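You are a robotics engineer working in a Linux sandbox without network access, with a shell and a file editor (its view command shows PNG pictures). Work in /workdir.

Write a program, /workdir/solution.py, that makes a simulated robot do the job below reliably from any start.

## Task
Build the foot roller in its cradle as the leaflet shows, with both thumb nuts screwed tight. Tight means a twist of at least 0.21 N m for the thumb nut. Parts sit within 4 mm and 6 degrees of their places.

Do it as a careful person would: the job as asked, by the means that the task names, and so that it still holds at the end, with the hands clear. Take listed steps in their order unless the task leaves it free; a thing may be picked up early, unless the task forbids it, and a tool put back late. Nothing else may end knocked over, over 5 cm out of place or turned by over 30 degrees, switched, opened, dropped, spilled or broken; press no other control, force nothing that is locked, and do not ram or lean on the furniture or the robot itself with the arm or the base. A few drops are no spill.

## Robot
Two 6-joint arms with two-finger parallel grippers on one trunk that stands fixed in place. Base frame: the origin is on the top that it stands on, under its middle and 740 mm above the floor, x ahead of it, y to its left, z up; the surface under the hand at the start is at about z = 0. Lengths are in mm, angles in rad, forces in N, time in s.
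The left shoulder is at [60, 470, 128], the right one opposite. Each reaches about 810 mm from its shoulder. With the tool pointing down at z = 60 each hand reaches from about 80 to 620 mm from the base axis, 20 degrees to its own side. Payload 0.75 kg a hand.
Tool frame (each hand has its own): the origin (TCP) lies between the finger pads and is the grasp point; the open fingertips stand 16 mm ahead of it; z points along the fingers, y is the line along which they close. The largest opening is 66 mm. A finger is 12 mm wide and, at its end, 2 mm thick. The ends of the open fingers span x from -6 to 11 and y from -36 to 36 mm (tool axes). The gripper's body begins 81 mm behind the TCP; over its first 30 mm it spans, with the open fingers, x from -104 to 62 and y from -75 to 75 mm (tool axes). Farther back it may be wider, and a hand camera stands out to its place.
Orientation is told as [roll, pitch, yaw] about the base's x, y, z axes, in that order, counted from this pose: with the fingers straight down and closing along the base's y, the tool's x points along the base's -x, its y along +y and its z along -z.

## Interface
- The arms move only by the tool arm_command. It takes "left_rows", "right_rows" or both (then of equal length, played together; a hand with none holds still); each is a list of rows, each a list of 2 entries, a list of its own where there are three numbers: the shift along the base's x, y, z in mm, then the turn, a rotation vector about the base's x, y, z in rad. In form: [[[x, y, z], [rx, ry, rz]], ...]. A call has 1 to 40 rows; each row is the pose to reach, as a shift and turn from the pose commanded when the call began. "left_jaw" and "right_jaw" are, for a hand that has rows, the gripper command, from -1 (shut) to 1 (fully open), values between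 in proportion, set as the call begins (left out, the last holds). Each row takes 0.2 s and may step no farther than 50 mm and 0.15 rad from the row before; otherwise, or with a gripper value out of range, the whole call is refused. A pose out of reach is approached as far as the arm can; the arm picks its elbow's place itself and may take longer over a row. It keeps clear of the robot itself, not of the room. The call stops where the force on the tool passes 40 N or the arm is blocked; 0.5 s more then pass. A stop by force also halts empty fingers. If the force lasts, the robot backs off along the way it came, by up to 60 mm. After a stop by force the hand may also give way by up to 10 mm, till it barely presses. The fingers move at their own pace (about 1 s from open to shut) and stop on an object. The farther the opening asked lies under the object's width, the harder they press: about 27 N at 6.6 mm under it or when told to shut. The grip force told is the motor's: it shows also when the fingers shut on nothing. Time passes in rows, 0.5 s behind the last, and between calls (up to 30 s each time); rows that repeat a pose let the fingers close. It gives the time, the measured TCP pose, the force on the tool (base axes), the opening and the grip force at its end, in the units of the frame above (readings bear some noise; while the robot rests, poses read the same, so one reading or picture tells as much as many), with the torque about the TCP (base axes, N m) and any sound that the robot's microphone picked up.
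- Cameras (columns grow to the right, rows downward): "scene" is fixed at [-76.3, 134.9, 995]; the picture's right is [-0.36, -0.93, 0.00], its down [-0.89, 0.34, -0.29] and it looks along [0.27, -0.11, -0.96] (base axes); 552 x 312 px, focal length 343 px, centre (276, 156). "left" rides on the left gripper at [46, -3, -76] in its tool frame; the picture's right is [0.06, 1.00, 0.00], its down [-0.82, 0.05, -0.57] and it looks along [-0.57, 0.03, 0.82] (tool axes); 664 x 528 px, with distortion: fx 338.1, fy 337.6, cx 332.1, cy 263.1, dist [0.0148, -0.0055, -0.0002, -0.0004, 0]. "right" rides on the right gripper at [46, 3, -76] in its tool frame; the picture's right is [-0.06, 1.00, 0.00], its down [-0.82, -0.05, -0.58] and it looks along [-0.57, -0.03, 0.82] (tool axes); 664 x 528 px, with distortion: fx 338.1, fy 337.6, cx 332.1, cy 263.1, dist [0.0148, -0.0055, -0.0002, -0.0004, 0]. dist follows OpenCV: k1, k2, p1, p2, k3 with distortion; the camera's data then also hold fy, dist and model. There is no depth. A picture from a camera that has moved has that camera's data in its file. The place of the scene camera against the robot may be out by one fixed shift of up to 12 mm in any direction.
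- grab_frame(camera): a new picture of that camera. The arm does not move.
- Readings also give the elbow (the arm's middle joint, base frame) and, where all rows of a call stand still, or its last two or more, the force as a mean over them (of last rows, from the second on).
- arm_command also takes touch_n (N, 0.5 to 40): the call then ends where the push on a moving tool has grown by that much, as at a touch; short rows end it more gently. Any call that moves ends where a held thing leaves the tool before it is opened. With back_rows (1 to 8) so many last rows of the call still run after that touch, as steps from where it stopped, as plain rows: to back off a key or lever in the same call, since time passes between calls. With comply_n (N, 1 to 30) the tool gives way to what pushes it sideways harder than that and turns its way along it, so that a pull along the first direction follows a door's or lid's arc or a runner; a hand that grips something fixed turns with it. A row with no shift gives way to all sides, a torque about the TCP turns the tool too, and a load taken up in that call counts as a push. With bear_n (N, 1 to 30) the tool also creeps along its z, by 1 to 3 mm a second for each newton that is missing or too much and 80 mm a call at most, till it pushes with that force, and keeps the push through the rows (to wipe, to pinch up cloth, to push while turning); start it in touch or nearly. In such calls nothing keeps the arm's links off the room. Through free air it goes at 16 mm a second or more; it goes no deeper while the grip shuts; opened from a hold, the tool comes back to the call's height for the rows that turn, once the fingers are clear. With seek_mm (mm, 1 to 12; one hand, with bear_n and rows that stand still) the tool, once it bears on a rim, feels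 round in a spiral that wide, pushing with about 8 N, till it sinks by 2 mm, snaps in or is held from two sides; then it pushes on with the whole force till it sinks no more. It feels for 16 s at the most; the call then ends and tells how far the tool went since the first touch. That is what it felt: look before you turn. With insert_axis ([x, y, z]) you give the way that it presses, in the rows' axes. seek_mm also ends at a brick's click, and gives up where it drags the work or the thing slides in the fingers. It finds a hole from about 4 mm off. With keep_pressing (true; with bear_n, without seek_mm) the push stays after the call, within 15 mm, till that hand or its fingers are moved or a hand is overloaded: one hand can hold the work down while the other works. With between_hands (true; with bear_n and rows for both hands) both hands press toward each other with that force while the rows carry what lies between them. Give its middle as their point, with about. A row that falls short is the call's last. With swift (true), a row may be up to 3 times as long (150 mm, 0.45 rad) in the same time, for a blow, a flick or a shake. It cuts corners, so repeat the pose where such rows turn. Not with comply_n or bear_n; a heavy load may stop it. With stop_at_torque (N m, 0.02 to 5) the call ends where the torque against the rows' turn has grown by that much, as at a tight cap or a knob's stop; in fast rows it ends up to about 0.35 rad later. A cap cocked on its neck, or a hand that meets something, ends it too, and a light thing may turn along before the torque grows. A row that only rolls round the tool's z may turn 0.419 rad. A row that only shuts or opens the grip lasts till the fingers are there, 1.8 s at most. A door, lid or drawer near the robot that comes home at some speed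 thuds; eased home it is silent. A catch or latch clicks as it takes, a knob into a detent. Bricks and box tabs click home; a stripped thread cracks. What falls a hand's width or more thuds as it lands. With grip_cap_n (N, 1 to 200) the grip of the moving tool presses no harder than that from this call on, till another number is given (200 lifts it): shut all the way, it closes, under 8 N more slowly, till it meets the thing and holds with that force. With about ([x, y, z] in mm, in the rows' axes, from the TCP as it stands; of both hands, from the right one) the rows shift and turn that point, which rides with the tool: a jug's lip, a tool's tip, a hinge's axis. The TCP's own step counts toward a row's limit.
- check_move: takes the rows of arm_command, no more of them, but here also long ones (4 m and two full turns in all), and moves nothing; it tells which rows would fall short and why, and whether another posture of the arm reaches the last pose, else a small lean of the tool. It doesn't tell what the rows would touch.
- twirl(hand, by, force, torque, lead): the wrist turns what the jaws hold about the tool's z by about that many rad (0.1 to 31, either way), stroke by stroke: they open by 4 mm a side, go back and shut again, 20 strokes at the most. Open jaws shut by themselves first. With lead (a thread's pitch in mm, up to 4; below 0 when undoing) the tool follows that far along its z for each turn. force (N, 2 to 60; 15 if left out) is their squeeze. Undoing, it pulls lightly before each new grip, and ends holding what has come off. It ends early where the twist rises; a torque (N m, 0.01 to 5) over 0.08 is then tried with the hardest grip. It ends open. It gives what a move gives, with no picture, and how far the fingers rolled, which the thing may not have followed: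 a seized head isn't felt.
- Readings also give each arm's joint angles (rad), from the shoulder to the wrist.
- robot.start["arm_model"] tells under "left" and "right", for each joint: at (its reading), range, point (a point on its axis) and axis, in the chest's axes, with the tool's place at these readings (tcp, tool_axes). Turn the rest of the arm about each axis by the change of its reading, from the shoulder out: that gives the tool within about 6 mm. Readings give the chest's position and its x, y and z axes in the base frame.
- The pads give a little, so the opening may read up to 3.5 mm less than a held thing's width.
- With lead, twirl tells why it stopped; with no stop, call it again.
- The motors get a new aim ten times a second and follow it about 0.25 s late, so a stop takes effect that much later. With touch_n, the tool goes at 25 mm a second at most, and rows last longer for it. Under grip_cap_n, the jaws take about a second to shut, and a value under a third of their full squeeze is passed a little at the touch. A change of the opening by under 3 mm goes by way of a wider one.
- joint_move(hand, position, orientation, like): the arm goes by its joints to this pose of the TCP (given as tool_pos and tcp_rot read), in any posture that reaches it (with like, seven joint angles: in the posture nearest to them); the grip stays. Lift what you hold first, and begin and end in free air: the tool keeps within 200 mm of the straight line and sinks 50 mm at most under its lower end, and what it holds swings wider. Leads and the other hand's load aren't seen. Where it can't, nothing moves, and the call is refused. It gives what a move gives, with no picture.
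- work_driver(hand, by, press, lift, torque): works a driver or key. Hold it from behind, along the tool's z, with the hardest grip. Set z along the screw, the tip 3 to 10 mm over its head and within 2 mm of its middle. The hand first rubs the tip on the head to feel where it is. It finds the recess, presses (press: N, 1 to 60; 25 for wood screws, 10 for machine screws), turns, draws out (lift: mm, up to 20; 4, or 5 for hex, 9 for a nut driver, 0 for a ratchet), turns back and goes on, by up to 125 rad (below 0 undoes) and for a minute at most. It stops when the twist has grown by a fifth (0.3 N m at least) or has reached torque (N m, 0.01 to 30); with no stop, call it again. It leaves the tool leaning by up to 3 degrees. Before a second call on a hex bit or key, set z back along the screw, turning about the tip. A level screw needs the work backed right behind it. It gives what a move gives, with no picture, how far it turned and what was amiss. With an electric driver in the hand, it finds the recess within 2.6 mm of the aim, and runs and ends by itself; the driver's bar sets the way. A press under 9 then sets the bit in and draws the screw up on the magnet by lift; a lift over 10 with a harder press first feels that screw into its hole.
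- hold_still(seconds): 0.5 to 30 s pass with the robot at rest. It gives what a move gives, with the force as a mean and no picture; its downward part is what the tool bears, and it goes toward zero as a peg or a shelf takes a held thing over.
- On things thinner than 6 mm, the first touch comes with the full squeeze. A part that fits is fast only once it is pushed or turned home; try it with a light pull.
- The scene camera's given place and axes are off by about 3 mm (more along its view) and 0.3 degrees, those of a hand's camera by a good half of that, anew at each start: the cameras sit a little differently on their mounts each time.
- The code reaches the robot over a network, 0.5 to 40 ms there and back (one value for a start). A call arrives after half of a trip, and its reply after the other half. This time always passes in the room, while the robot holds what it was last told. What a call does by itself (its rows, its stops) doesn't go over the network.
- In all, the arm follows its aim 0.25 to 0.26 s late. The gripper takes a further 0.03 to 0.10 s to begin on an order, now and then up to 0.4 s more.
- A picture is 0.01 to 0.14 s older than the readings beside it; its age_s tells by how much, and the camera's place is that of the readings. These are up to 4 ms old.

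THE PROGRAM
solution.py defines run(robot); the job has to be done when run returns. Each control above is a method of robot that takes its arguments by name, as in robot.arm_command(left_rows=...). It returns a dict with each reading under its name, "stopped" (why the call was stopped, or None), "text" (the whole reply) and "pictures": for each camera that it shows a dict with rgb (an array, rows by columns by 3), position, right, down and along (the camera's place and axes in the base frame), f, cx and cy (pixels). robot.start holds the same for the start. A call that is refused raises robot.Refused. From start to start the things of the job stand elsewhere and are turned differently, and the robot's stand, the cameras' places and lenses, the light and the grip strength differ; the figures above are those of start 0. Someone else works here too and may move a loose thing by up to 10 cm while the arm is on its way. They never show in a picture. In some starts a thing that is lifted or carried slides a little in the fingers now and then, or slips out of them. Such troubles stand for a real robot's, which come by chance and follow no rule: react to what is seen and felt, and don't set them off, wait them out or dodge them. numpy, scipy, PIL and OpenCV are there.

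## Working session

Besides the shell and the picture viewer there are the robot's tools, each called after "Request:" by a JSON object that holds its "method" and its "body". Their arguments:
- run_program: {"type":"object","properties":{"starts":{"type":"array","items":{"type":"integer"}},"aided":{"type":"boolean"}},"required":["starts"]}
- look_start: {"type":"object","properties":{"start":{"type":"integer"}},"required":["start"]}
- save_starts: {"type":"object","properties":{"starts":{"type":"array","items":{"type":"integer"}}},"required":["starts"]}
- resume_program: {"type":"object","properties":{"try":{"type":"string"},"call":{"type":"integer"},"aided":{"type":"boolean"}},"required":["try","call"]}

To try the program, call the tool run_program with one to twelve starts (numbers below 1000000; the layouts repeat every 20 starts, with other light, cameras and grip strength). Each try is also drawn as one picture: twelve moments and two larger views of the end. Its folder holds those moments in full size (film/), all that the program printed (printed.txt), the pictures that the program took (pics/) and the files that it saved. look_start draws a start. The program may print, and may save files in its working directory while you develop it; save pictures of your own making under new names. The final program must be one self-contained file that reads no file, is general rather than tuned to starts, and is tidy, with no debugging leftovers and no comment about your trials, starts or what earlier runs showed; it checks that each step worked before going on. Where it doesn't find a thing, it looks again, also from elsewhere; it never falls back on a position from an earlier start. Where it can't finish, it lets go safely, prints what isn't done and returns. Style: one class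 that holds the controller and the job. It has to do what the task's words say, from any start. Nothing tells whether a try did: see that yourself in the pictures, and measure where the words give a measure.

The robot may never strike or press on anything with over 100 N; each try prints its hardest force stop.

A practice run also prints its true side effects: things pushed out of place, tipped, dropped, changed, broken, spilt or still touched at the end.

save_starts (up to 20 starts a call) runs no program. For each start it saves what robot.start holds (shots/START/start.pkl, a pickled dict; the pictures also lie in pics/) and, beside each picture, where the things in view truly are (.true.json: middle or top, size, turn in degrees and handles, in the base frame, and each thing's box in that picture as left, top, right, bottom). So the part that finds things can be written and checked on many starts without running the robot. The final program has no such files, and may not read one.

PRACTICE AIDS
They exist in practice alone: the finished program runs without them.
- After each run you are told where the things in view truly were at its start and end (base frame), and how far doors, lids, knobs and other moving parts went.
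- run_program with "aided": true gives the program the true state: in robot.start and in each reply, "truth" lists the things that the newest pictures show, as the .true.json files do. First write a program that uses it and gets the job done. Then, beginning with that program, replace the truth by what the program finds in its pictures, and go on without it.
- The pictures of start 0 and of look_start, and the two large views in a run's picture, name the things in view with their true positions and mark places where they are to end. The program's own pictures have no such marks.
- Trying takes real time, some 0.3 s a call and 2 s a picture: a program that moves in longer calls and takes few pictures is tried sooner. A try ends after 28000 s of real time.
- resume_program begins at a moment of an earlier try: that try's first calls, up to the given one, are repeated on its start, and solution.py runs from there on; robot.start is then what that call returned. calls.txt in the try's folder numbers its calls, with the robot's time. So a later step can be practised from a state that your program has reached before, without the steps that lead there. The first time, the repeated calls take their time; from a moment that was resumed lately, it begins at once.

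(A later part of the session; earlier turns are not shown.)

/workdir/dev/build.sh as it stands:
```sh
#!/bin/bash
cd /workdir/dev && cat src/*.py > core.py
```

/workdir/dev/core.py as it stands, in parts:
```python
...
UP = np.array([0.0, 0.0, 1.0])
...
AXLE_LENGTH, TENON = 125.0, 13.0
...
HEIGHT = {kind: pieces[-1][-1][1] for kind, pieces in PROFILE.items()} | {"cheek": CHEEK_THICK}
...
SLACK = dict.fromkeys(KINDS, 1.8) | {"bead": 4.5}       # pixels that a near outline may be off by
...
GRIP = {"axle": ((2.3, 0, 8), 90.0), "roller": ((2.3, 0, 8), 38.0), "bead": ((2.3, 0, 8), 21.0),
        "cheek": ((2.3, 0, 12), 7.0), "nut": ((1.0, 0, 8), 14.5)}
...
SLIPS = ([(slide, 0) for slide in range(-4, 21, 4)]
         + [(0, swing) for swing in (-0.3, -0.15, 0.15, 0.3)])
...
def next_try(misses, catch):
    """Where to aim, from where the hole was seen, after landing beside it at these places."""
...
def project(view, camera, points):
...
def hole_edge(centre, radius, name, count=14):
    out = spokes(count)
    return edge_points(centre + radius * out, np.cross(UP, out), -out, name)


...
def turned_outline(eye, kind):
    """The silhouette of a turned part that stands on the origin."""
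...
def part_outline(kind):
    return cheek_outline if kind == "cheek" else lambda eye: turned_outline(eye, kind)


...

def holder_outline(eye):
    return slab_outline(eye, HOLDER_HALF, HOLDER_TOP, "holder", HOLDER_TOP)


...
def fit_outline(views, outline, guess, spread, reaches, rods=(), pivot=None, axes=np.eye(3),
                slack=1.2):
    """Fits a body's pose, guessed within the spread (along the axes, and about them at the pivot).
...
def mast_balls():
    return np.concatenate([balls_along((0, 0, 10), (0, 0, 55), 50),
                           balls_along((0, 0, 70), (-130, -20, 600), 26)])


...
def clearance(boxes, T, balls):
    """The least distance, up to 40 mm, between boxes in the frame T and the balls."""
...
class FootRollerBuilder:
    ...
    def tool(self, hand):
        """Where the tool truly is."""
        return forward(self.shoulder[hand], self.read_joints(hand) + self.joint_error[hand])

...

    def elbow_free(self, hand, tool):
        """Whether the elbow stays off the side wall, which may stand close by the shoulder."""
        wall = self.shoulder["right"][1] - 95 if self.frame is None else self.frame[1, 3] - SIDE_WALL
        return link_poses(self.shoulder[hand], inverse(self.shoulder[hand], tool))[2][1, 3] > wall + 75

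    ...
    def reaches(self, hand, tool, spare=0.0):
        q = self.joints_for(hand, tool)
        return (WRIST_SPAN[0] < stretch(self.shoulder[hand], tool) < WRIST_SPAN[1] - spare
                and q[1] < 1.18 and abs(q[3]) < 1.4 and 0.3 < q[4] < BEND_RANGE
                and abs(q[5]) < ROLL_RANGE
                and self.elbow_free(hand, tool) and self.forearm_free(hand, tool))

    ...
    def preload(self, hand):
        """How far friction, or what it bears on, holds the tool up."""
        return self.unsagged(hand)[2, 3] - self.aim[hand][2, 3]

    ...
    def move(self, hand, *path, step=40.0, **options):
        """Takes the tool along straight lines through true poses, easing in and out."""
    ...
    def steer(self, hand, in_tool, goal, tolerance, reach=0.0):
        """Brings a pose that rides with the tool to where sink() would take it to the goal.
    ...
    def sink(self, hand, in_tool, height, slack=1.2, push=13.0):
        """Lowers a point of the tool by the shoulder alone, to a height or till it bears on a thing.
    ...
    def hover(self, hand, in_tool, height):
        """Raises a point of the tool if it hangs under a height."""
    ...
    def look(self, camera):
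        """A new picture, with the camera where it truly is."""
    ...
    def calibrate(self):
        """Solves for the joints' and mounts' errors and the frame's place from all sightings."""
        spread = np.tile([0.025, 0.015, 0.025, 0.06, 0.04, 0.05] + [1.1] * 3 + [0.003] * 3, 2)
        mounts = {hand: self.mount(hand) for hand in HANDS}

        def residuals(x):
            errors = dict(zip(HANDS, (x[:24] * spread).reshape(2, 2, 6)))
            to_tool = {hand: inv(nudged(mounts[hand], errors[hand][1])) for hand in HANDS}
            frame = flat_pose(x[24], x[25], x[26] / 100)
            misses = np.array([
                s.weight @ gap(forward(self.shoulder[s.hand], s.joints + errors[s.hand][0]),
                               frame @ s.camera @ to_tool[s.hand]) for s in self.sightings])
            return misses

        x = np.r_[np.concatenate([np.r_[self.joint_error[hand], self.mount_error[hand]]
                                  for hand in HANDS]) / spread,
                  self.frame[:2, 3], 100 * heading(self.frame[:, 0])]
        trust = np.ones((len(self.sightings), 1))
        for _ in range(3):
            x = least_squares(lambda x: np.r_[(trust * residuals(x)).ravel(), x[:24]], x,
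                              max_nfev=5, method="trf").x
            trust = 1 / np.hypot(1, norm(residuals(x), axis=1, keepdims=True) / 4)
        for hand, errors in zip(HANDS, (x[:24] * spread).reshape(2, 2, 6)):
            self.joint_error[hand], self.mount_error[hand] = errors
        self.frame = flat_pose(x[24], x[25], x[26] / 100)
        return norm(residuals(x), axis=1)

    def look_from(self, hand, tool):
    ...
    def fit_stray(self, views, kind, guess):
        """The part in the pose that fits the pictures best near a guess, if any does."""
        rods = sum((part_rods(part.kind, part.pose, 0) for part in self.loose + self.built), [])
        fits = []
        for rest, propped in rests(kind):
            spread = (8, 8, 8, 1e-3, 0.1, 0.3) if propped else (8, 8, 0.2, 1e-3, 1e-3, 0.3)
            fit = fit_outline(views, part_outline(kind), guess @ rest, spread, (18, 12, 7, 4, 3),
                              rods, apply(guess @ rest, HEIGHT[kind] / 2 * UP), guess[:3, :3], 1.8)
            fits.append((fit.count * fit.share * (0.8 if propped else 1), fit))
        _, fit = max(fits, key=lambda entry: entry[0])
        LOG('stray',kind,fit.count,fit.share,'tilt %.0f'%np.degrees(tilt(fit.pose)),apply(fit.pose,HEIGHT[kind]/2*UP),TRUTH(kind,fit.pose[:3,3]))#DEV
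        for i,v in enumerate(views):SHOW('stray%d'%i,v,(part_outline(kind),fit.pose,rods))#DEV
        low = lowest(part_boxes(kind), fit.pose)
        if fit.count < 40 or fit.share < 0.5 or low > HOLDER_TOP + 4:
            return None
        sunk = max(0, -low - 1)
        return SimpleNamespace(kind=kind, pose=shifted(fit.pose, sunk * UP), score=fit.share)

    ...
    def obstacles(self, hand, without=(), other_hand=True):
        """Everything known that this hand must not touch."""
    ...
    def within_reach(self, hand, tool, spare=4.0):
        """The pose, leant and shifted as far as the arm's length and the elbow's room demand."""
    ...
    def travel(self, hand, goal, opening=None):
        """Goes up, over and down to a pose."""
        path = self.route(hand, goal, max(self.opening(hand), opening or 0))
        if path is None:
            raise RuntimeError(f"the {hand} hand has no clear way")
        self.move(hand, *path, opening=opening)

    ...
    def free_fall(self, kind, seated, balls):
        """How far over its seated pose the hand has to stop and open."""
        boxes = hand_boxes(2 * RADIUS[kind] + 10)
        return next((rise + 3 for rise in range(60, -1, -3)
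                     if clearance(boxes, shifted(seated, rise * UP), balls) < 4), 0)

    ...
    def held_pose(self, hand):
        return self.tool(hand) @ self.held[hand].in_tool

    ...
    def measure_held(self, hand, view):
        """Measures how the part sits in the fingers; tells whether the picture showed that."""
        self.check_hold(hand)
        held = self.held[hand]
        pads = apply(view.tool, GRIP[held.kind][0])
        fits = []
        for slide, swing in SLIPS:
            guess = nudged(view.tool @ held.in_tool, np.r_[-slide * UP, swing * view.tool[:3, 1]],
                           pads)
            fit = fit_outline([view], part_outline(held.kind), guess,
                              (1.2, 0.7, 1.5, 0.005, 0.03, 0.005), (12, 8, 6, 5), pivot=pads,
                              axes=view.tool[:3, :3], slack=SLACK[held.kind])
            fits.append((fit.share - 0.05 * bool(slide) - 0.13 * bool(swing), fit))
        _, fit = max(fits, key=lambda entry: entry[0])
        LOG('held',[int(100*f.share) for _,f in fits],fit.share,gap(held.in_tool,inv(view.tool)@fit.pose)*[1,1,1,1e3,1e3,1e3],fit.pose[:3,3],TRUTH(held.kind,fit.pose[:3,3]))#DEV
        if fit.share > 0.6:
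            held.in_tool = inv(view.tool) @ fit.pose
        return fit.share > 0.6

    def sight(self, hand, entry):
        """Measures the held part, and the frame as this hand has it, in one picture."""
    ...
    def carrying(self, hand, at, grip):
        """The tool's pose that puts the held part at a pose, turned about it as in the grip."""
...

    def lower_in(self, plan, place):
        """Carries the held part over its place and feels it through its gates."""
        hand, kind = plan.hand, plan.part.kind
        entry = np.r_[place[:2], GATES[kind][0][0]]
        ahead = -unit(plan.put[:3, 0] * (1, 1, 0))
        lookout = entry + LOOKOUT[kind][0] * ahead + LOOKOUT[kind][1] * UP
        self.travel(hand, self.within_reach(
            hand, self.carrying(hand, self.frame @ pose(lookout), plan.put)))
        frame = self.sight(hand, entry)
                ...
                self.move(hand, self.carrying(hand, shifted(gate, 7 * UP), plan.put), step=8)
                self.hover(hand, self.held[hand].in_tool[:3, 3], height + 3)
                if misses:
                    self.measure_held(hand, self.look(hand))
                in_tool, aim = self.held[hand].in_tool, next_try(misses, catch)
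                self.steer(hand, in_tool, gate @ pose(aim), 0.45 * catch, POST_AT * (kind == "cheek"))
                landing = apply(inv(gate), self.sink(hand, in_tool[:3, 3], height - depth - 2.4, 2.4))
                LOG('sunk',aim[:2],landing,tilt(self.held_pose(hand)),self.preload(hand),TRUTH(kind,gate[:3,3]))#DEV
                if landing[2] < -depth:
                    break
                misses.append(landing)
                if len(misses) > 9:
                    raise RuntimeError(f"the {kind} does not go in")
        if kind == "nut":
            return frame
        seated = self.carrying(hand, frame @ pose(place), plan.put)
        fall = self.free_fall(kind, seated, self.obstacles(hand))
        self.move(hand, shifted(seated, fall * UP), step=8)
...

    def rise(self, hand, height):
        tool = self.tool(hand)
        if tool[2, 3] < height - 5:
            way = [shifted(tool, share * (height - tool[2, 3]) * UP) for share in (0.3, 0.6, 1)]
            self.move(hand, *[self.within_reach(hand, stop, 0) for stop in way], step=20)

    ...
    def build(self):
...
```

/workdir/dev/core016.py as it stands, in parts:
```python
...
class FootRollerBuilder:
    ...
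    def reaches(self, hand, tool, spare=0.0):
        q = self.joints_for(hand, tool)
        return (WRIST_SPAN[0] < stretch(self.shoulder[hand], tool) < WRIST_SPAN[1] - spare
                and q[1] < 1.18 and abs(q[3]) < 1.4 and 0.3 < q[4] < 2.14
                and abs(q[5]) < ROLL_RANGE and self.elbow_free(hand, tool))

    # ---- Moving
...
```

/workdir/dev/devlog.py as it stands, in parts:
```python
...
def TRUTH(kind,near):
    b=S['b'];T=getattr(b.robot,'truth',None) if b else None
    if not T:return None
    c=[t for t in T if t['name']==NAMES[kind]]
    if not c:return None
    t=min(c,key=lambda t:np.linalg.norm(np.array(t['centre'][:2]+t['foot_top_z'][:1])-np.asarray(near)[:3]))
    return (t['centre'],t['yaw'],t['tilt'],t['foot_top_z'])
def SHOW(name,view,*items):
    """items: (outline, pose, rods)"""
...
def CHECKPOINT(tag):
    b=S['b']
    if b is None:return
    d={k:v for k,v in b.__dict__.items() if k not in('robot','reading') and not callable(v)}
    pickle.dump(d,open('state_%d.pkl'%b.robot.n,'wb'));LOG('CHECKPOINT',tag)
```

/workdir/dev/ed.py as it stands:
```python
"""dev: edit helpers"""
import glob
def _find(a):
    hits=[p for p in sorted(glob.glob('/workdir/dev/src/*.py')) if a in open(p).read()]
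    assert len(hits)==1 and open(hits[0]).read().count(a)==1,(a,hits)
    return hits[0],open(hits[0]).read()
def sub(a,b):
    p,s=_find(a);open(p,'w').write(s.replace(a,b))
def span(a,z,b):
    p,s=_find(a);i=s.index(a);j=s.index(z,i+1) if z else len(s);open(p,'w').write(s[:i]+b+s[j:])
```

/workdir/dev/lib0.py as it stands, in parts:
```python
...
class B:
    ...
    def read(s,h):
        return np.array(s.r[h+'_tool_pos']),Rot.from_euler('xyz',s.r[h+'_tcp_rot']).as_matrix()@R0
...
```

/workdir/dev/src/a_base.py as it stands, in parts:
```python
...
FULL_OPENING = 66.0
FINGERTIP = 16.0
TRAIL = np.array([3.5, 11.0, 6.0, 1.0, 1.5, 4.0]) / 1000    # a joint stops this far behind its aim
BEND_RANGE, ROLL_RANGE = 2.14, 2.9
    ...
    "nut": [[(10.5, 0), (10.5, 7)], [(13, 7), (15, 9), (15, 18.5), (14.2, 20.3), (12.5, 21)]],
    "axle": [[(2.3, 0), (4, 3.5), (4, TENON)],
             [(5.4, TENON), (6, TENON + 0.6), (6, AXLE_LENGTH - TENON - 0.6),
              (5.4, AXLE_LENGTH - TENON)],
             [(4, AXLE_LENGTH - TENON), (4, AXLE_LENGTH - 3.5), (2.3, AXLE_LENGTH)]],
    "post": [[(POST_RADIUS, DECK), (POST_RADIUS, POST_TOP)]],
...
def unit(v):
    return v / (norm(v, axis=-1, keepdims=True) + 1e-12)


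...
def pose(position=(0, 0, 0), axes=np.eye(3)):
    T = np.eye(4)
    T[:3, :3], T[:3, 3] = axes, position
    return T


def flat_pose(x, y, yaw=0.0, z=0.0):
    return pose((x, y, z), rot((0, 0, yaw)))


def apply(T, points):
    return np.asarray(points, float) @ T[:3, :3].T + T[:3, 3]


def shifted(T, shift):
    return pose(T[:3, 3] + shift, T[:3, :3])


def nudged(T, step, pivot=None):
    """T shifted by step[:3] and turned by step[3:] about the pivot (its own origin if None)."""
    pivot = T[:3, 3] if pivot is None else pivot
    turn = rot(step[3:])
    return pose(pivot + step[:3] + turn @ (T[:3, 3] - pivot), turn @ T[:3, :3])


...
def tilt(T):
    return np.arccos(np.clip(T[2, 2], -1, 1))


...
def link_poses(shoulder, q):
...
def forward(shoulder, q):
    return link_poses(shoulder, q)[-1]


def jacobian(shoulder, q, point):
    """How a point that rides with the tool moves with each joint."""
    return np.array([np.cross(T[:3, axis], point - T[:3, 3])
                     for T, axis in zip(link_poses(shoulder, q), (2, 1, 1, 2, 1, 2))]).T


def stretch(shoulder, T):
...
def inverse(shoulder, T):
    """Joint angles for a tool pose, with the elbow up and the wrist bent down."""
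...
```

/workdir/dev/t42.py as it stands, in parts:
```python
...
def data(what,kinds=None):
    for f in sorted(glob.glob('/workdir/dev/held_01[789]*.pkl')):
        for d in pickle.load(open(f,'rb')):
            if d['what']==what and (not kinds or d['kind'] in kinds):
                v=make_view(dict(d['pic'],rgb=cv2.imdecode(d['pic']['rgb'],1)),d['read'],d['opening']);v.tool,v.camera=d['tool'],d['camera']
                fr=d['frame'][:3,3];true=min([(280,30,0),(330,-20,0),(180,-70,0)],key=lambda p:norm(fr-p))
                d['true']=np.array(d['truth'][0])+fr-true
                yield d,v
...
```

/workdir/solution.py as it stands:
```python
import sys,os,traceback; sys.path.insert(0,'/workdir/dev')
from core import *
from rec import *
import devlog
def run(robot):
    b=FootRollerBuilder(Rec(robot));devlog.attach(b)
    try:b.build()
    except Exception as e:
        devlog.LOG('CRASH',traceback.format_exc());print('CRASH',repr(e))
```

```bash
cd /workdir/dev; cat > t44.py <<'E'
from t42 import *
tiles=[]
for d,v in data('held',['axle']):
    if (d['run'][-2:],d['n']) not in (('41',104),('43',95),('44',103)) and len(tiles)>0:continue
    pads=apply(v.tool,GRIP['axle'][0])
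    im=np.ascontiguousarray((v.light**(1/2.2)*255).astype(np.uint8)[...,::-1]);im=cv2.resize(im,None,fx=3,fy=3,interpolation=cv2.INTER_CUBIC)
    for slide,col in ((0,(0,255,0)),(20,(255,0,255))):
        g=nudged(v.tool@d['prior'],np.r_[-slide*UP,0,0,0],pads)
        f=fit_outline([v],part_outline('axle'),g,(1.2,.7,1.5,.005,.03,.005),(12,8,6,5),pivot=pads,axes=v.tool[:3,:3],slack=1.8)
        e=turned_outline(apply(inv(f.pose),v.camera[:3,3]),'axle');print(d['run'],slide,f.count,f.share,len(e))
        for p in project(v,v.camera,apply(f.pose,e[:,0])):cv2.circle(im,tuple(int(round(x)) for x in p*3+1),2,col,-1)
    im[cv2.resize(v.free,None,fx=3,fy=3)<.5]//=2
    tiles.append(im[3*110:3*370,3*260:3*420])
cv2.imwrite('/workdir/pics/h.png',np.hstack(tiles))
E
python t44.py
```

```text
017_start40 0 44 0.9565217391304348 92
017_start40 20 44 0.88 91
017_start41 0 41 0.7884615384615384 92
017_start41 20 45 0.8823529411764706 91
017_start43 0 51 0.8225806451612904 97
017_start43 20 60 0.9375 93
017_start44 0 38 0.8260869565217391 93
017_start44 20 45 0.9183673469387755 91
```

View /workdir/pics/h.png

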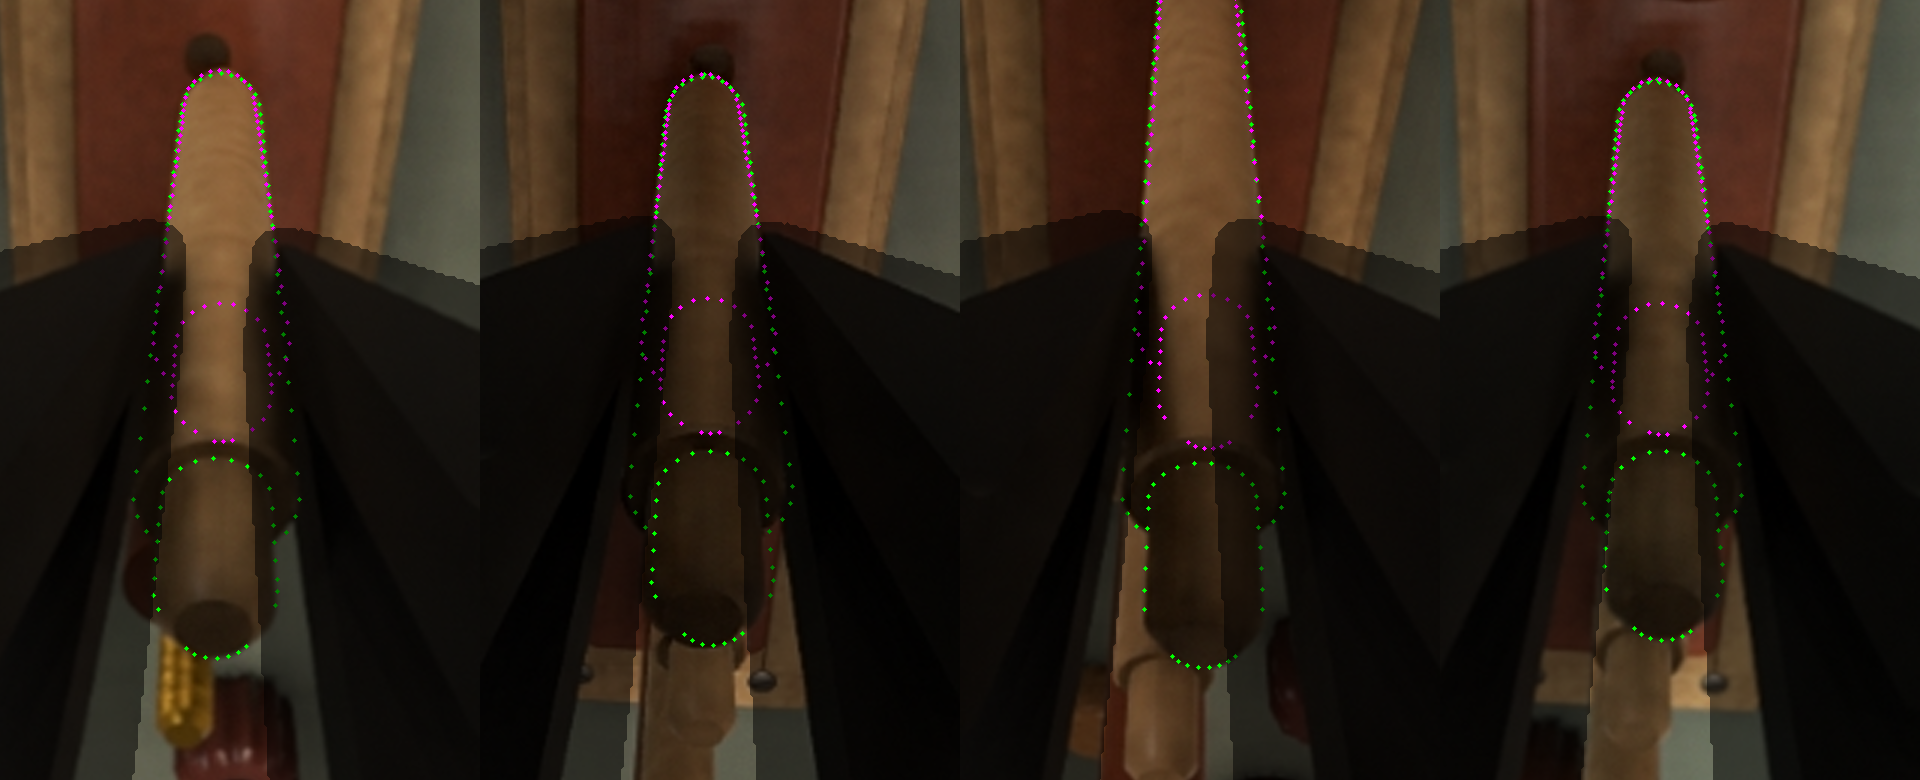

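```bash
cd /workdir/dev; cp -r src src_017b; python - <<'E'
from ed import *
sub('''    "axle": [[(2.3, 0), (4, 3.5), (4, TENON)],''','''    "axle": [[(2.3, 0), (4, 3.5), (4, TENON + 1)],''')
sub('''[(4, AXLE_LENGTH - TENON), (4, AXLE_LENGTH - 3.5)''','''[(4, AXLE_LENGTH - TENON - 1), (4, AXLE_LENGTH - 3.5)''')
sub('''                if landing[2] < -depth:
''','''                if landing[2] < 0.2 * min(len(misses), 3) - depth:
''')
E
./build.sh; cat > t45.py <<'E'
from t42 import *
import collections
class B(FootRollerBuilder):
    def __init__(s):s.held={};s.loose=[];s.last_seen={}
    def check_hold(s,h):pass
b=B();L=[];core.LOG=lambda *a:L.append(a)
D=list(data('held',sys.argv[1:]))
for up in (0,3,6,10,14,18):
  E=[]
  for d,v in D:
    b.held['h']=h=SimpleNamespace(kind=d['kind'],in_tool=inv(v.tool)@shifted(v.tool@d['prior'],up*UP));ok=b.measure_held('h',v)
    T=v.tool@h.in_tool;e=(apply(T,HEIGHT[d['kind']]/2*UP)-d['true']);sh=L[-1][2]
    E.append(np.r_[e,sh*100,np.degrees(tilt(T))-d['truth'][2]])
    if abs(e[2])>3:print('  ',d['run'][-2:],d['n'],L[-1][1],E[-1])
  E=np.array(E);print(up,len(E),np.median(E,0),E.std(0),np.sort(E[:,3])[:4])
E
python t45.py axle
```

```text
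   41 104 [78, 82, 90, 89, 78, 80, 97, 36, 84, 35, 41] [ -0.1  -1.6 -19.8  97.8   3.7]
   42 102 [89, 85, 85, 85, 76, 79, 100, 25, 76, 38, 34] [ -0.1  -0.9 -22.1 100.    1.5]
   43 81 [80, 85, 85, 85, 86, 91, 93, 67, 83, 67, 28] [  1.2  -3.2 -20.2  93.3   3.2]
   43 95 [83, 82, 85, 86, 86, 89, 98, 61, 81, 50, 23] [  0.4  -2.1 -19.4  98.3   3.2]
   44 56 [91, 91, 95, 93, 85, 84, 100, 16, 92, 64, 33] [  0.7  -2.3 -20.7 100.    2.9]
   44 103 [87, 82, 92, 92, 83, 85, 100, 12, 92, 26, 33] [  0.1  -1.3 -20.1 100.    3.7]
   46 104 [89, 82, 81, 81, 81, 86, 88, 40, 85, 52, 41] [-1.3  0.3  5.6 89.1 -0. ]
   48 80 [86, 90, 95, 95, 86, 86, 97, 67, 97, 46, 26] [  1.   -1.  -20.9  97.9   2.7]
   48 106 [88, 88, 95, 93, 90, 88, 97, 75, 95, 64, 30] [  0.2  -1.  -20.2  97.9   3.3]
   49 94 [87, 83, 85, 85, 81, 90, 94, 32, 85, 30, 45] [ -0.5  -1.4 -20.3  94.4   3.7]
   50 103 [87, 88, 95, 93, 89, 91, 96, 26, 95, 36, 33] [  0.4  -1.3 -20.4  96.1   2.7]
   51 109 [92, 85, 90, 90, 86, 88, 97, 0, 90, 36, 37] [  0.8  -1.  -19.8  97.8   2.3]
0 34 [ 0.2 -0.4 -0.2 94.2  0.1] [0.6 0.9 9.8 5.1 1.5] [81.2 85.2 86.7 87. ]
   40 110 [82, 82, 94, 95, 95, 85, 86, 0, 87, 56, 24] [-0.7  0.3 -4.4 95.1  1. ]
   41 104 [77, 80, 78, 90, 89, 82, 82, 38, 72, 41, 44] [ 0.5 -1.1 -4.3 90.9  0.7]
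   42 56 [71, 90, 90, 90, 71, 75, 81, 57, 74, 75, 57] [-0.5 -0.2  4.1 90.   1.3]
   42 76 [80, 85, 85, 76, 77, 74, 91, 58, 77, 58, 27] [ -0.1  -2.4 -18.3  91.4   3. ]
   43 81 [77, 78, 85, 82, 87, 89, 98, 65, 81, 47, 25] [  1.1  -2.5 -19.   98.3   3.7]
   43 95 [77, 82, 82, 83, 89, 86, 96, 66, 81, 46, 25] [  0.3  -1.3 -18.   96.7   3.6]
   43 114 [84, 89, 93, 89, 84, 88, 92, 38, 95, 46, 38] [ 1.1  0.1  3.1 89.1 -0.6]
   44 56 [93, 87, 89, 95, 93, 86, 88, 16, 90, 62, 29] [ 0.6 -1.2 -4.8 95.2 -0.2]
   44 103 [80, 87, 82, 92, 92, 85, 90, 12, 92, 59, 35] [-0.1  0.1  3.3 87.5  0.7]
   46 104 [91, 86, 82, 81, 81, 81, 86, 31, 85, 57, 42] [-1.2  0.6  3.3 86.7 -0.7]
   47 82 [86, 88, 92, 87, 86, 86, 87, 51, 83, 43, 17] [-0.8  1.2  3.4 88.  -0.2]
   48 55 [95, 92, 97, 95, 95, 88, 95, 11, 100, 73, 13] [ 0.3 -0.2  3.6 92.7 -0.1]
   48 80 [86, 86, 90, 95, 90, 88, 86, 18, 97, 52, 26] [ 0.9  0.  -4.8 95.2 -0.2]
   48 106 [88, 90, 87, 95, 92, 90, 89, 77, 92, 63, 37] [ 0.1  0.2 -4.1 95.2  0.5]
   49 76 [87, 85, 89, 91, 92, 88, 82, 40, 93, 84, 22] [ 0.3 -1.  -6.1 92.   0.1]
   50 103 [86, 88, 90, 95, 93, 91, 91, 31, 95, 30, 31] [ 0.3 -0.2 -4.6 95.5  0.1]
   51 109 [92, 88, 90, 90, 90, 86, 97, 0, 87, 63, 34] [  0.8  -0.3 -18.1  97.8   2.7]
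3 34 [ 0.2  0.   0.5 91.7  0.1] [0.6 0.8 6.5 4.5 1.2] [84.1 85.4 85.9 86.4]
   40 86 [82, 90, 84, 93, 90, 88, 88, 44, 80, 65, 23] [-0.   0.2  5.2 90.7  1.1]
   41 79 [81, 77, 86, 85, 87, 81, 89, 42, 75, 54, 23] [  1.1  -1.6 -12.9  89.1   1.5]
   41 104 [80, 80, 80, 78, 90, 76, 82, 42, 71, 59, 30] [ 0.6 -1.3 -4.9 90.9  0.6]
   42 56 [70, 90, 90, 90, 73, 72, 75, 56, 70, 47, 44] [-0.6  0.2  4.4 90.   1.1]
   42 102 [74, 82, 87, 85, 85, 83, 76, 10, 65, 28, 33] [-0.8  0.8  3.7 83.   1. ]
   43 81 [82, 77, 82, 85, 82, 85, 88, 64, 66, 84, 32] [  1.1  -2.5 -12.9  88.1   1.9]
   43 95 [80, 79, 82, 82, 89, 86, 88, 63, 68, 45, 26] [ 0.2 -0.1 -5.  89.3  1. ]
   44 56 [87, 91, 87, 91, 88, 85, 100, 50, 80, 58, 27] [  0.6  -0.9 -17.2 100.    3.6]
   44 83 [84, 81, 88, 95, 92, 92, 71, 45, 81, 63, 21] [-0.6  0.5 -3.9 95.1 -0.3]
   46 104 [91, 88, 84, 82, 83, 85, 85, 38, 81, 59, 27] [-1.3  0.5  6.6 88.9 -0.1]
   47 55 [93, 93, 93, 95, 87, 82, 86, 25, 82, 56, 11] [ 0.1  0.7  5.7 93.9  0. ]
   47 104 [81, 82, 81, 86, 82, 84, 83, 44, 79, 53, 36] [-1.   0.5  6.  82.6 -0.2]
   48 55 [80, 95, 97, 97, 95, 87, 86, 6, 92, 66, 16] [ 0.3 -0.   6.2 95.1 -0.2]
   48 80 [86, 88, 90, 90, 95, 88, 88, 16, 82, 50, 27] [ 0.9 -0.2 -5.2 95.2 -0.3]
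   48 106 [82, 88, 87, 88, 95, 92, 90, 5, 87, 57, 32] [ 0.2 -0.1 -4.7 95.2  0.3]
   49 76 [85, 85, 85, 92, 91, 92, 88, 41, 78, 47, 28] [ 0.4 -1.2 -6.5 92.2  0. ]
   49 94 [78, 87, 83, 85, 85, 81, 84, 39, 84, 40, 41] [-0.5  0.3  7.4 87.2  1.6]
   50 103 [93, 86, 88, 90, 93, 93, 91, 35, 88, 28, 29] [ 0.3 -0.4 -5.  93.2  0. ]
   51 84 [95, 95, 91, 97, 88, 90, 86, 26, 85, 88, 19] [-0.  -0.8  6.3 95.5  0.9]
   51 109 [75, 92, 85, 90, 90, 90, 86, 5, 76, 54, 28] [ 0.8  0.4  6.2 92.7  0.4]
6 34 [ 0.1 -0.   0.2 92.2  0.2] [0.6 0.8 5.9 4.5 0.9] [82.6 83.  85.5 85.9]
   41 79 [80, 81, 77, 86, 85, 87, 81, 61, 63, 50, 23] [ 1.2 -1.5 -4.5 87.2 -0.5]
   41 104 [84, 80, 80, 80, 78, 90, 76, 63, 72, 55, 37] [ 0.6 -1.3 -4.9 90.9  0.6]
   43 81 [76, 82, 77, 82, 85, 82, 85, 72, 64, 72, 22] [ 0.6 -0.2  7.7 82.8  2.1]
   43 95 [83, 80, 79, 82, 82, 89, 86, 64, 59, 80, 34] [ 0.2 -0.1 -5.  89.3  1. ]
   44 56 [87, 87, 91, 87, 91, 88, 85, 25, 69, 54, 15] [ 0.6 -0.6  8.6 87.2  0.8]
   44 83 [79, 84, 81, 88, 95, 92, 92, 56, 71, 55, 23] [-0.6  0.5 -3.9 95.1 -0.3]
   46 104 [78, 91, 88, 84, 82, 83, 85, 42, 66, 34, 29] [-1.3  1.3  8.  91.1 -0.6]
   47 55 [80, 93, 93, 93, 95, 87, 82, 25, 75, 37, 11] [ 0.1  1.7  7.4 93.6 -0.2]
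   47 104 [82, 81, 82, 81, 86, 82, 84, 50, 68, 37, 31] [-1.   1.4  7.5 81.8 -0.9]
   48 80 [83, 86, 88, 90, 90, 95, 88, 18, 67, 46, 26] [ 0.9 -0.2 -5.2 95.2 -0.3]
   48 106 [87, 82, 88, 87, 88, 95, 92, 21, 76, 50, 34] [ 0.2 -0.1 -4.7 95.2  0.3]
   49 76 [74, 85, 85, 85, 92, 91, 92, 38, 69, 63, 35] [ 0.4 -1.2 -6.5 92.2  0. ]
   49 94 [70, 78, 87, 83, 85, 85, 81, 35, 69, 45, 43] [-0.5  0.3  7.4 87.2  1.6]
   50 103 [83, 93, 86, 88, 90, 93, 93, 36, 73, 83, 33] [ 0.2  0.3  8.5 93.   0.4]
   51 84 [83, 95, 95, 91, 97, 88, 90, 39, 68, 84, 22] [-0.  -0.1  7.4 95.6  0.4]
   51 109 [82, 75, 92, 85, 90, 90, 90, 6, 68, 48, 32] [ 0.8  0.4  6.2 92.7  0.4]
10 34 [ 0.2 -0.1  0.4 92.2  0.2] [0.6 0.7 4.5 4.6 0.7] [81.8 82.8 85.5 85.9]
   40 56 [64, 91, 87, 89, 84, 95, 80, 38, 71, 65, 23] [ 0.4  1.1 11.7 91.7  0.3]
   41 79 [74, 80, 81, 77, 86, 85, 87, 66, 65, 43, 17] [ 1.2 -1.5 -4.5 87.2 -0.5]
   41 104 [73, 84, 80, 80, 80, 78, 90, 61, 60, 46, 27] [ 0.6 -1.3 -4.9 90.9  0.6]
   43 95 [79, 83, 80, 79, 82, 82, 89, 65, 62, 67, 26] [ 0.2 -0.1 -5.  89.3  1. ]
   44 56 [67, 87, 87, 91, 87, 91, 88, 56, 66, 68, 11] [ 0.6  0.2 10.3 87.2  0.4]
   44 83 [81, 79, 84, 81, 88, 95, 92, 45, 64, 53, 23] [-0.6  0.5 -3.9 95.1 -0.3]
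   46 104 [78, 78, 91, 88, 84, 82, 83, 40, 72, 41, 26] [-1.3  1.3  8.  91.1 -0.6]
   47 104 [84, 82, 81, 82, 81, 86, 82, 35, 69, 43, 38] [-1.4  1.7 12.6 83.   0.2]
   48 80 [72, 83, 86, 88, 90, 90, 95, 44, 63, 71, 20] [ 0.9 -0.2 -5.2 95.2 -0.3]
   48 106 [85, 87, 82, 88, 87, 88, 95, 6, 75, 47, 35] [ 0.2 -0.1 -4.7 95.2  0.3]
   49 94 [68, 70, 78, 87, 83, 85, 85, 35, 56, 40, 43] [-0.5  0.3  7.4 87.2  1.6]
   50 103 [85, 83, 93, 86, 88, 90, 93, 40, 71, 86, 35] [ 0.3 -0.4 -5.  93.2  0. ]
   51 109 [80, 82, 75, 92, 85, 90, 90, 6, 64, 48, 26] [ 0.8  0.4  6.2 92.7  0.4]
14 34 [ 0.3 -0.   0.  91.8  0.1] [0.7 0.7 4.6 4.4 0.6] [83.  85.5 85.7 85.9]
   41 104 [82, 73, 84, 80, 80, 80, 78, 27, 60, 55, 33] [-0.4  0.2 14.4 84.8  2.8]
   43 95 [72, 79, 83, 80, 79, 82, 82, 61, 58, 69, 23] [-0.3  2.1 17.1 79.6  3.4]
   44 56 [40, 67, 87, 87, 91, 87, 91, 25, 71, 64, 38] [ 0.6 -0.6  5.4 91.7  0. ]
   44 83 [69, 81, 79, 84, 81, 88, 95, 52, 60, 52, 16] [-0.6  0.5 -3.9 95.1 -0.3]
   46 104 [75, 78, 78, 91, 88, 84, 82, 35, 61, 87, 27] [-1.3  1.3  8.  91.1 -0.6]
   47 104 [77, 84, 82, 81, 82, 81, 86, 38, 63, 44, 39] [-1.5  2.  17.6 84.8  1. ]
   48 106 [87, 85, 87, 82, 88, 87, 88, 6, 63, 50, 38] [-0.1  1.5 16.1 85.4  0.9]
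   49 94 [58, 68, 70, 78, 87, 83, 85, 39, 60, 72, 35] [-0.5  0.3  7.4 87.2  1.6]
   50 103 [83, 85, 83, 93, 86, 88, 90, 42, 68, 81, 27] [ 0.2  0.3  8.5 93.   0.4]
   51 109 [68, 80, 82, 75, 92, 85, 90, 6, 57, 74, 27] [ 0.8  0.4  6.2 92.7  0.4]
18 34 [ 0.1  0.1  0.6 91.6 -0. ] [0.6 0.8 5.6 4.9 0.9] [79.6 84.8 84.8 85.4]
```

```bash
cd /workdir/dev; python - <<'E'
from ed import *
sub('''    "axle": [[(2.3, 0), (4, 3.5), (4, TENON + 1)],''','''    "axle": [[(2.3, 0), (4, 3.5), (4, TENON)],''')
sub('''[(4, AXLE_LENGTH - TENON - 1), (4, AXLE_LENGTH - 3.5)''','''[(4, AXLE_LENGTH - TENON), (4, AXLE_LENGTH - 3.5)''')
sub('''def holder_outline(eye):''','''def held_axle_outline(eye):
    """Of its shaded top, the shoulder's rim shows best how far the axle has slid."""
    edges, shoulder = turned_outline(eye, "axle"), AXLE_LENGTH - TENON
    rim = hole_edge((shoulder - 0.3) * UP, 5.8, "axle", 70)
    return np.concatenate([edges[abs(edges[:, 0, 2] - shoulder - 4) > 5],
                           rim[rim[:, 2, :2] @ unit(eye[:2]) < -0.8]])


def holder_outline(eye):''')
sub('''        fits = []
        for slide, swing in SLIPS:''','''        outline = held_axle_outline if held.kind == "axle" else part_outline(held.kind)
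        fits = []
        for slide, swing in SLIPS:''')
sub('''            fit = fit_outline([view], part_outline(held.kind), guess,
                              (1.2, 0.7, 1.5, 0.005, 0.03, 0.005), (12, 8, 6, 5), pivot=pads,
                              axes=view.tool[:3, :3], slack=SLACK[held.kind])
''','''            fit = fit_outline([view], outline, guess, (1.2, 0.7, 1.5, 0.005, 0.03, 0.005),
                              (12, 8, 6, 5), (), pads, view.tool[:3, :3], SLACK[held.kind])
''')
E
./build.sh; python t45.py axle
```

```text
0 34 [ 0.2 -0.2  0.  91.8 -0.2] [0.6 0.5 0.6 3.6 0.5] [86.2 86.6 87.1 88. ]
   41 104 [71, 88, 92, 69, 69, 68, 69, 16, 71, 35, 30] [-0.4  0.4  3.2 88.   0.5]
   51 109 [72, 89, 90, 73, 72, 73, 81, 0, 73, 50, 29] [ 0.8  0.9  3.3 89.4 -0.6]
3 34 [ 0.1  0.2  0.7 92.1 -0.1] [0.6 0.6 1.1 4.2 0.5] [84.5 86.2 86.6 87.1]
6 34 [ 0.2 -0.4 -0.1 92.2 -0.2] [0.6 0.5 0.8 3.8 0.6] [86.2 86.6 87.1 88.2]
10 34 [ 0.2 -0.4 -0.1 92.2 -0.2] [0.6 0.5 0.8 3.8 0.6] [86.2 86.6 87.1 88.2]
14 34 [ 0.2 -0.4 -0.1 92.2 -0.2] [0.6 0.5 0.8 3.8 0.6] [86.2 86.6 87.1 88.2]
   50 103 [59, 88, 82, 78, 71, 92, 90, 36, 57, 67, 29] [ 0.   1.2 16.7 88.2  1.2]
18 34 [ 0.2 -0.4 -0.1 92.2 -0.2] [0.6 0.6 2.9 3.9 0.6] [86.2 86.6 87.1 88.2]
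```

```bash
cd /workdir/dev; cat > mk.sh <<'E'
#!/bin/bash
cd /workdir/dev && ./build.sh && grep -v '#DEV$' core.py > final.py
awk 'length>100{print FILENAME":"FNR": "length": "$0}' final.py
python -m pyflakes final.py 2>&1 | head; grep -nE 'LOG|TRUTH|SHOW|CHECKPOINT|DEV' final.py; python -c "import final"; wc final.py
E
chmod +x mk.sh; ./mk.sh; python - <<'E'
import ast,re,collections
s=open('/workdir/dev/final.py').read();t=ast.parse(s)
names=[n.name for n in ast.walk(t) if isinstance(n,ast.FunctionDef)]+[x.id for n in t.body if isinstance(n,ast.Assign) for tt in n.targets for x in ast.walk(tt) if isinstance(x,ast.Name)]
print([n for n in names if len(re.findall(r'\b'+n+r'\b',s))<2])
for f in ast.walk(t):
    if isinstance(f,ast.FunctionDef):
        st={n.id for n in ast.walk(f) if isinstance(n,ast.Name) and isinstance(n.ctx,ast.Store)}|{a.arg for a in f.args.args}
        ld={n.id for n in ast.walk(f) if isinstance(n,ast.Name) and isinstance(n.ctx,ast.Load)}
        if st-ld-{'_','self'}:print(f.name,st-ld)
E
```

```text
final.py:458: 101:     edges += [hole_edge(z * UP, radius, kind, int(4.8 * radius)) for z, radius in BORES.get(kind, ())
final.py:717: 101:     """The pose of a part that is pitched along x and touches the table, its middle at the origin."""
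final.py:859: 101:         wall = self.shoulder["right"][1] - 95 if self.frame is None else self.frame[1, 3] - SIDE_WALL
final.py:860: 103:         return link_poses(self.shoulder[hand], inverse(self.shoulder[hand], tool))[2][1, 3] > wall + 75
final.py:952: 101:         """Lowers a point of the tool by the shoulder alone, to a height or till it bears on a thing.
final.py:1161: 101:             self.leaflet = fit_outline(views, leaflet_outline, found, (8, 12, 0.1, 1e-4, 1e-4, 0.03),
final.py:1438: 102:                     upright = pose(spot[:3, 3] * (1, 1, 0)) if lying and part.kind != "axle" else None
final.py:1473: 101:         """Lowers the tool to a pose just below, minding one of its points; tells if it got there."""
final.py:1583: 102:                 self.steer(hand, in_tool, gate @ pose(aim), 0.45 * catch, POST_AT * (kind == "cheek"))
final.py:1584: 102:                 landing = apply(inv(gate), self.sink(hand, in_tool[:3, 3], height - depth - 2.4, 2.4))
final.py:1595: 101:         if self.sink(hand, self.held[hand].in_tool[:3, 3], place[2] + fall)[2] > place[2] + fall + 4:
final.py:1748: 101:         """Sets of pictures: of where a part was last, of the frame's surroundings, of everything."""
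python3.13: No module named pyflakes
 1916 11216 91554 final.py
['run', '__init__', 'FINGERTIP']
```

```bash
cd /workdir/dev; python - <<'E'
from ed import *
sub("FINGERTIP = 16.0\n","")
sub('''    edges += [hole_edge(z * UP, radius, kind, int(4.8 * radius)) for z, radius in BORES.get(kind, ())
''','''    edges += [hole_edge(z * UP, r, kind, int(4.8 * r)) for z, r in BORES.get(kind, ())
''')
sub('''"""The pose of a part that is pitched along x and touches the table, its middle at the origin."""''','''"""The pose of a part that is pitched along x and rests on the table over the origin."""''')
sub('''        wall = self.shoulder["right"][1] - 95 if self.frame is None else self.frame[1, 3] - SIDE_WALL
        return link_poses(self.shoulder[hand], inverse(self.shoulder[hand], tool))[2][1, 3] > wall + 75

    def forearm_free(self, hand, tool):
        links = link_poses(self.shoulder[hand], inverse(self.shoulder[hand], tool))
        return clearance(FOREARM_BOXES, links[2], mast_balls()) > 0
''','''        wall = (self.shoulder["right"][1] - 95 if self.frame is None
                else self.frame[1, 3] - SIDE_WALL)
        return self.forearm(hand, tool)[1, 3] > wall + 75
''')
sub('''    def elbow_free(self, hand, tool):''','''    def forearm(self, hand, tool):
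        """The forearm's pose, from the elbow on, for a pose of the tool."""
        return link_poses(self.shoulder[hand], inverse(self.shoulder[hand], tool))[2]

    def elbow_free(self, hand, tool):''')
sub('''                and abs(q[5]) < ROLL_RANGE
                and self.elbow_free(hand, tool) and self.forearm_free(hand, tool))''','''                and abs(q[5]) < ROLL_RANGE and self.elbow_free(hand, tool)
                and clearance(FOREARM_BOXES, self.forearm(hand, tool), mast_balls()) > 0)''')
sub('''"""Lowers a point of the tool by the shoulder alone, to a height or till it bears on a thing.''','''"""Lowers a point of the tool by the shoulder alone, to a height or till it is held up.''')
sub('''            self.leaflet = fit_outline(views, leaflet_outline, found, (8, 12, 0.1, 1e-4, 1e-4, 0.03),
                                       (22, 14, 8), slack=4.0).pose''','''            self.leaflet = fit_outline(views, leaflet_outline, found,
                                       (8, 12, 0.1, 1e-4, 1e-4, 0.03), (22, 14, 8), slack=4.0).pose''')
sub('''                    upright = pose(spot[:3, 3] * (1, 1, 0)) if lying and part.kind != "axle" else None
''','''                    upright = flat_pose(*spot[:2, 3]) if lying and part.kind != "axle" else None
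''')
sub('''"""Lowers the tool to a pose just below, minding one of its points; tells if it got there."""''','''"""Lowers the tool to a pose just below, minding a point of it; tells if it got there."""''')
sub('''"""Sets of pictures: of where a part was last, of the frame's surroundings, of everything."""''','''"""Sets of pictures: first of where a part was last, then of more and more of the table."""''')
sub('''            misses = np.array([
                s.weight @ gap(forward(self.shoulder[s.hand], s.joints + errors[s.hand][0]),
                               frame @ s.camera @ to_tool[s.hand]) for s in self.sightings])
            return misses
''','''            return np.array([
                s.weight @ gap(forward(self.shoulder[s.hand], s.joints + errors[s.hand][0]),
                               frame @ s.camera @ to_tool[s.hand]) for s in self.sightings])
''')
sub('''        self.frame = flat_pose(x[24], x[25], x[26] / 100)
        return norm(residuals(x), axis=1)
''','''        self.frame = flat_pose(x[24], x[25], x[26] / 100)
''')
span('''    def lower_in(self, plan, place):''','''    def rise(self''','''    def pass_gate(self, plan, gate, catch):
        """Lowers the held part's foot into a gate, trying nearby places while it lands beside."""
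        hand, held = plan.hand, self.held[plan.hand]
        height, depth = gate[2, 3], 2.0 if held.kind == "nut" else 3.5
        if self.held_pose(hand)[2, 3] < height - depth:
            return
        misses = []
        while len(misses) < 10:
            self.move(hand, self.carrying(hand, shifted(gate, 7 * UP), plan.put), step=8)
            self.hover(hand, held.in_tool[:3, 3], height + 3)
            if misses:
                self.measure_held(hand, self.look(hand))
            self.steer(hand, held.in_tool, gate @ pose(next_try(misses, catch)), 0.45 * catch,
                       POST_AT if held.kind == "cheek" else 0.0)
            foot = self.sink(hand, held.in_tool[:3, 3], height - depth - 2.4, 2.4)
            LOG('sunk',next_try(misses,catch)[:2],apply(inv(gate),foot),tilt(self.held_pose(hand)),self.preload(hand),TRUTH(held.kind,gate[:3,3]))#DEV
            if foot[2] < height - depth + 0.2 * min(len(misses), 3):
                return
            misses.append(apply(inv(gate), foot))
        raise RuntimeError(f"the {held.kind} does not go in")

    def lower_in(self, plan, place):
        """Carries the held part over its place and feels it through its gates.

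        Gives the frame's pose as this hand has it.
        """
        hand, kind = plan.hand, plan.part.kind
        entry = np.r_[place[:2], GATES[kind][0][0]]
        ahead = -unit(plan.put[:3, 0] * (1, 1, 0))
        lookout = entry + LOOKOUT[kind][0] * ahead + LOOKOUT[kind][1] * UP
        self.travel(hand, self.within_reach(
            hand, self.carrying(hand, self.frame @ pose(lookout), plan.put)))
        frame = self.sight(hand, entry)
        self.move(hand, self.carrying(hand, frame @ pose(entry + 14 * UP), plan.put), step=14)
        for height, catch in GATES[kind]:
            self.pass_gate(plan, frame @ pose((*place[:2], height)), catch)
        if kind != "nut":
            seated = self.carrying(hand, frame @ pose(place), plan.put)
            fall = self.free_fall(kind, seated, self.obstacles(hand))
            self.move(hand, shifted(seated, fall * UP), step=8)
            foot = self.sink(hand, self.held[hand].in_tool[:3, 3], place[2] + fall)
            if foot[2] > place[2] + fall + 4:
                raise RuntimeError(f"the {kind} does not go down to its place")
            LOG('down',fall,(inv(frame@pose(place))@self.held_pose(hand))[:3,3],self.preload(hand),TRUTH(kind,self.held_pose(hand)[:3,3]))#DEV
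        return frame

''')
E
./mk.sh; sed -n 1,22p final.py; grep -n -B3 -A3 'def look_from\|# ---- Planning\|# ---- Screwing\|# ---- Keeping clear: \|^# ---- Pictures' final.py
```

```text
python3.13: No module named pyflakes
 1923 11251 91706 final.py
"""Builds the foot roller in its cradle: axles, rollers, beads, upper cheek, thumb nuts.

The frame in the cradle serves as a calibration target: fitting its outline in the hand
pictures tells how far each arm's joints and camera lie from their readings.  Every part is
found in pictures, looked at again before it is gripped, measured in the fingers, steered over
its place, felt into it, and checked in a picture afterwards.  Lengths are in mm, angles in rad;
poses are 4 x 4 matrices in the base frame.
"""
from types import SimpleNamespace

import cv2
import numpy as np
from numpy.linalg import inv, norm
from scipy.optimize import least_squares
from scipy.spatial.transform import Rotation

# ---- The robot

HANDS = ("left", "right")
OTHER = {"left": "right", "right": "left"}
SIDE = {"left": 1, "right": -1}
UP = np.array([0.0, 0.0, 1.0])
248-    return np.array([x[at], y[at], 0])
249-
250-
251:# ---- Pictures
252-
253-def project(view, camera, points):
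254-    local = (np.asarray(points, float) - camera[:3, 3]) @ camera[:3, :3]
--
613-                           share=count / max(len(errors), 1), information=information)
614-
615-
616:# ---- Keeping clear: obstacles are balls (x, y, z, radius), the hand is a set of boxes
617-
618-HAND_BALLS = np.array([(0, 0, -20, 50), (0, 40, -95, 50), (0, -40, -95, 50), (-75, 0, -118, 50),
619-                       (0, 0, -190, 55)], float)
--
1063-            self.joint_error[hand], self.mount_error[hand] = errors
1064-        self.frame = flat_pose(x[24], x[25], x[26] / 100)
1065-
1066:    def look_from(self, hand, tool):
1067-        """A picture from a pose of the open hand, or None where the hand has no room."""
1068-        if self.room_for(hand, tool, FULL_OPENING, self.obstacles(hand)) > 22:
1069-            if path := self.route(hand, tool, FULL_OPENING):
--
1346-            raise RuntimeError(f"the {hand} hand has no clear way")
1347-        self.move(hand, *path, opening=opening)
1348-
1349:    # ---- Planning grips
1350-
1351-    def table_grip(self, hand, kind, at, lean, balls, least=4.0):
1352-        """The best grip, as (merit, grip), for a part that rests on the table or in the holder."""
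--
1616-        self.held[hand] = None
1617-        self.rise(hand, height)
1618-
1619:    # ---- Screwing a nut down
1620-
1621-    def twist(self, hand):
1622-        return self.reading[hand + "_ft_torque"][2]
```

```bash
cd /workdir/dev; cp final.py ../solution.py; cp core.py core018.py; cp final.py final018.py; df -h /workdir | tail -1
```

```text
/dev/vda        252G  6.8G   75G   9% /
```

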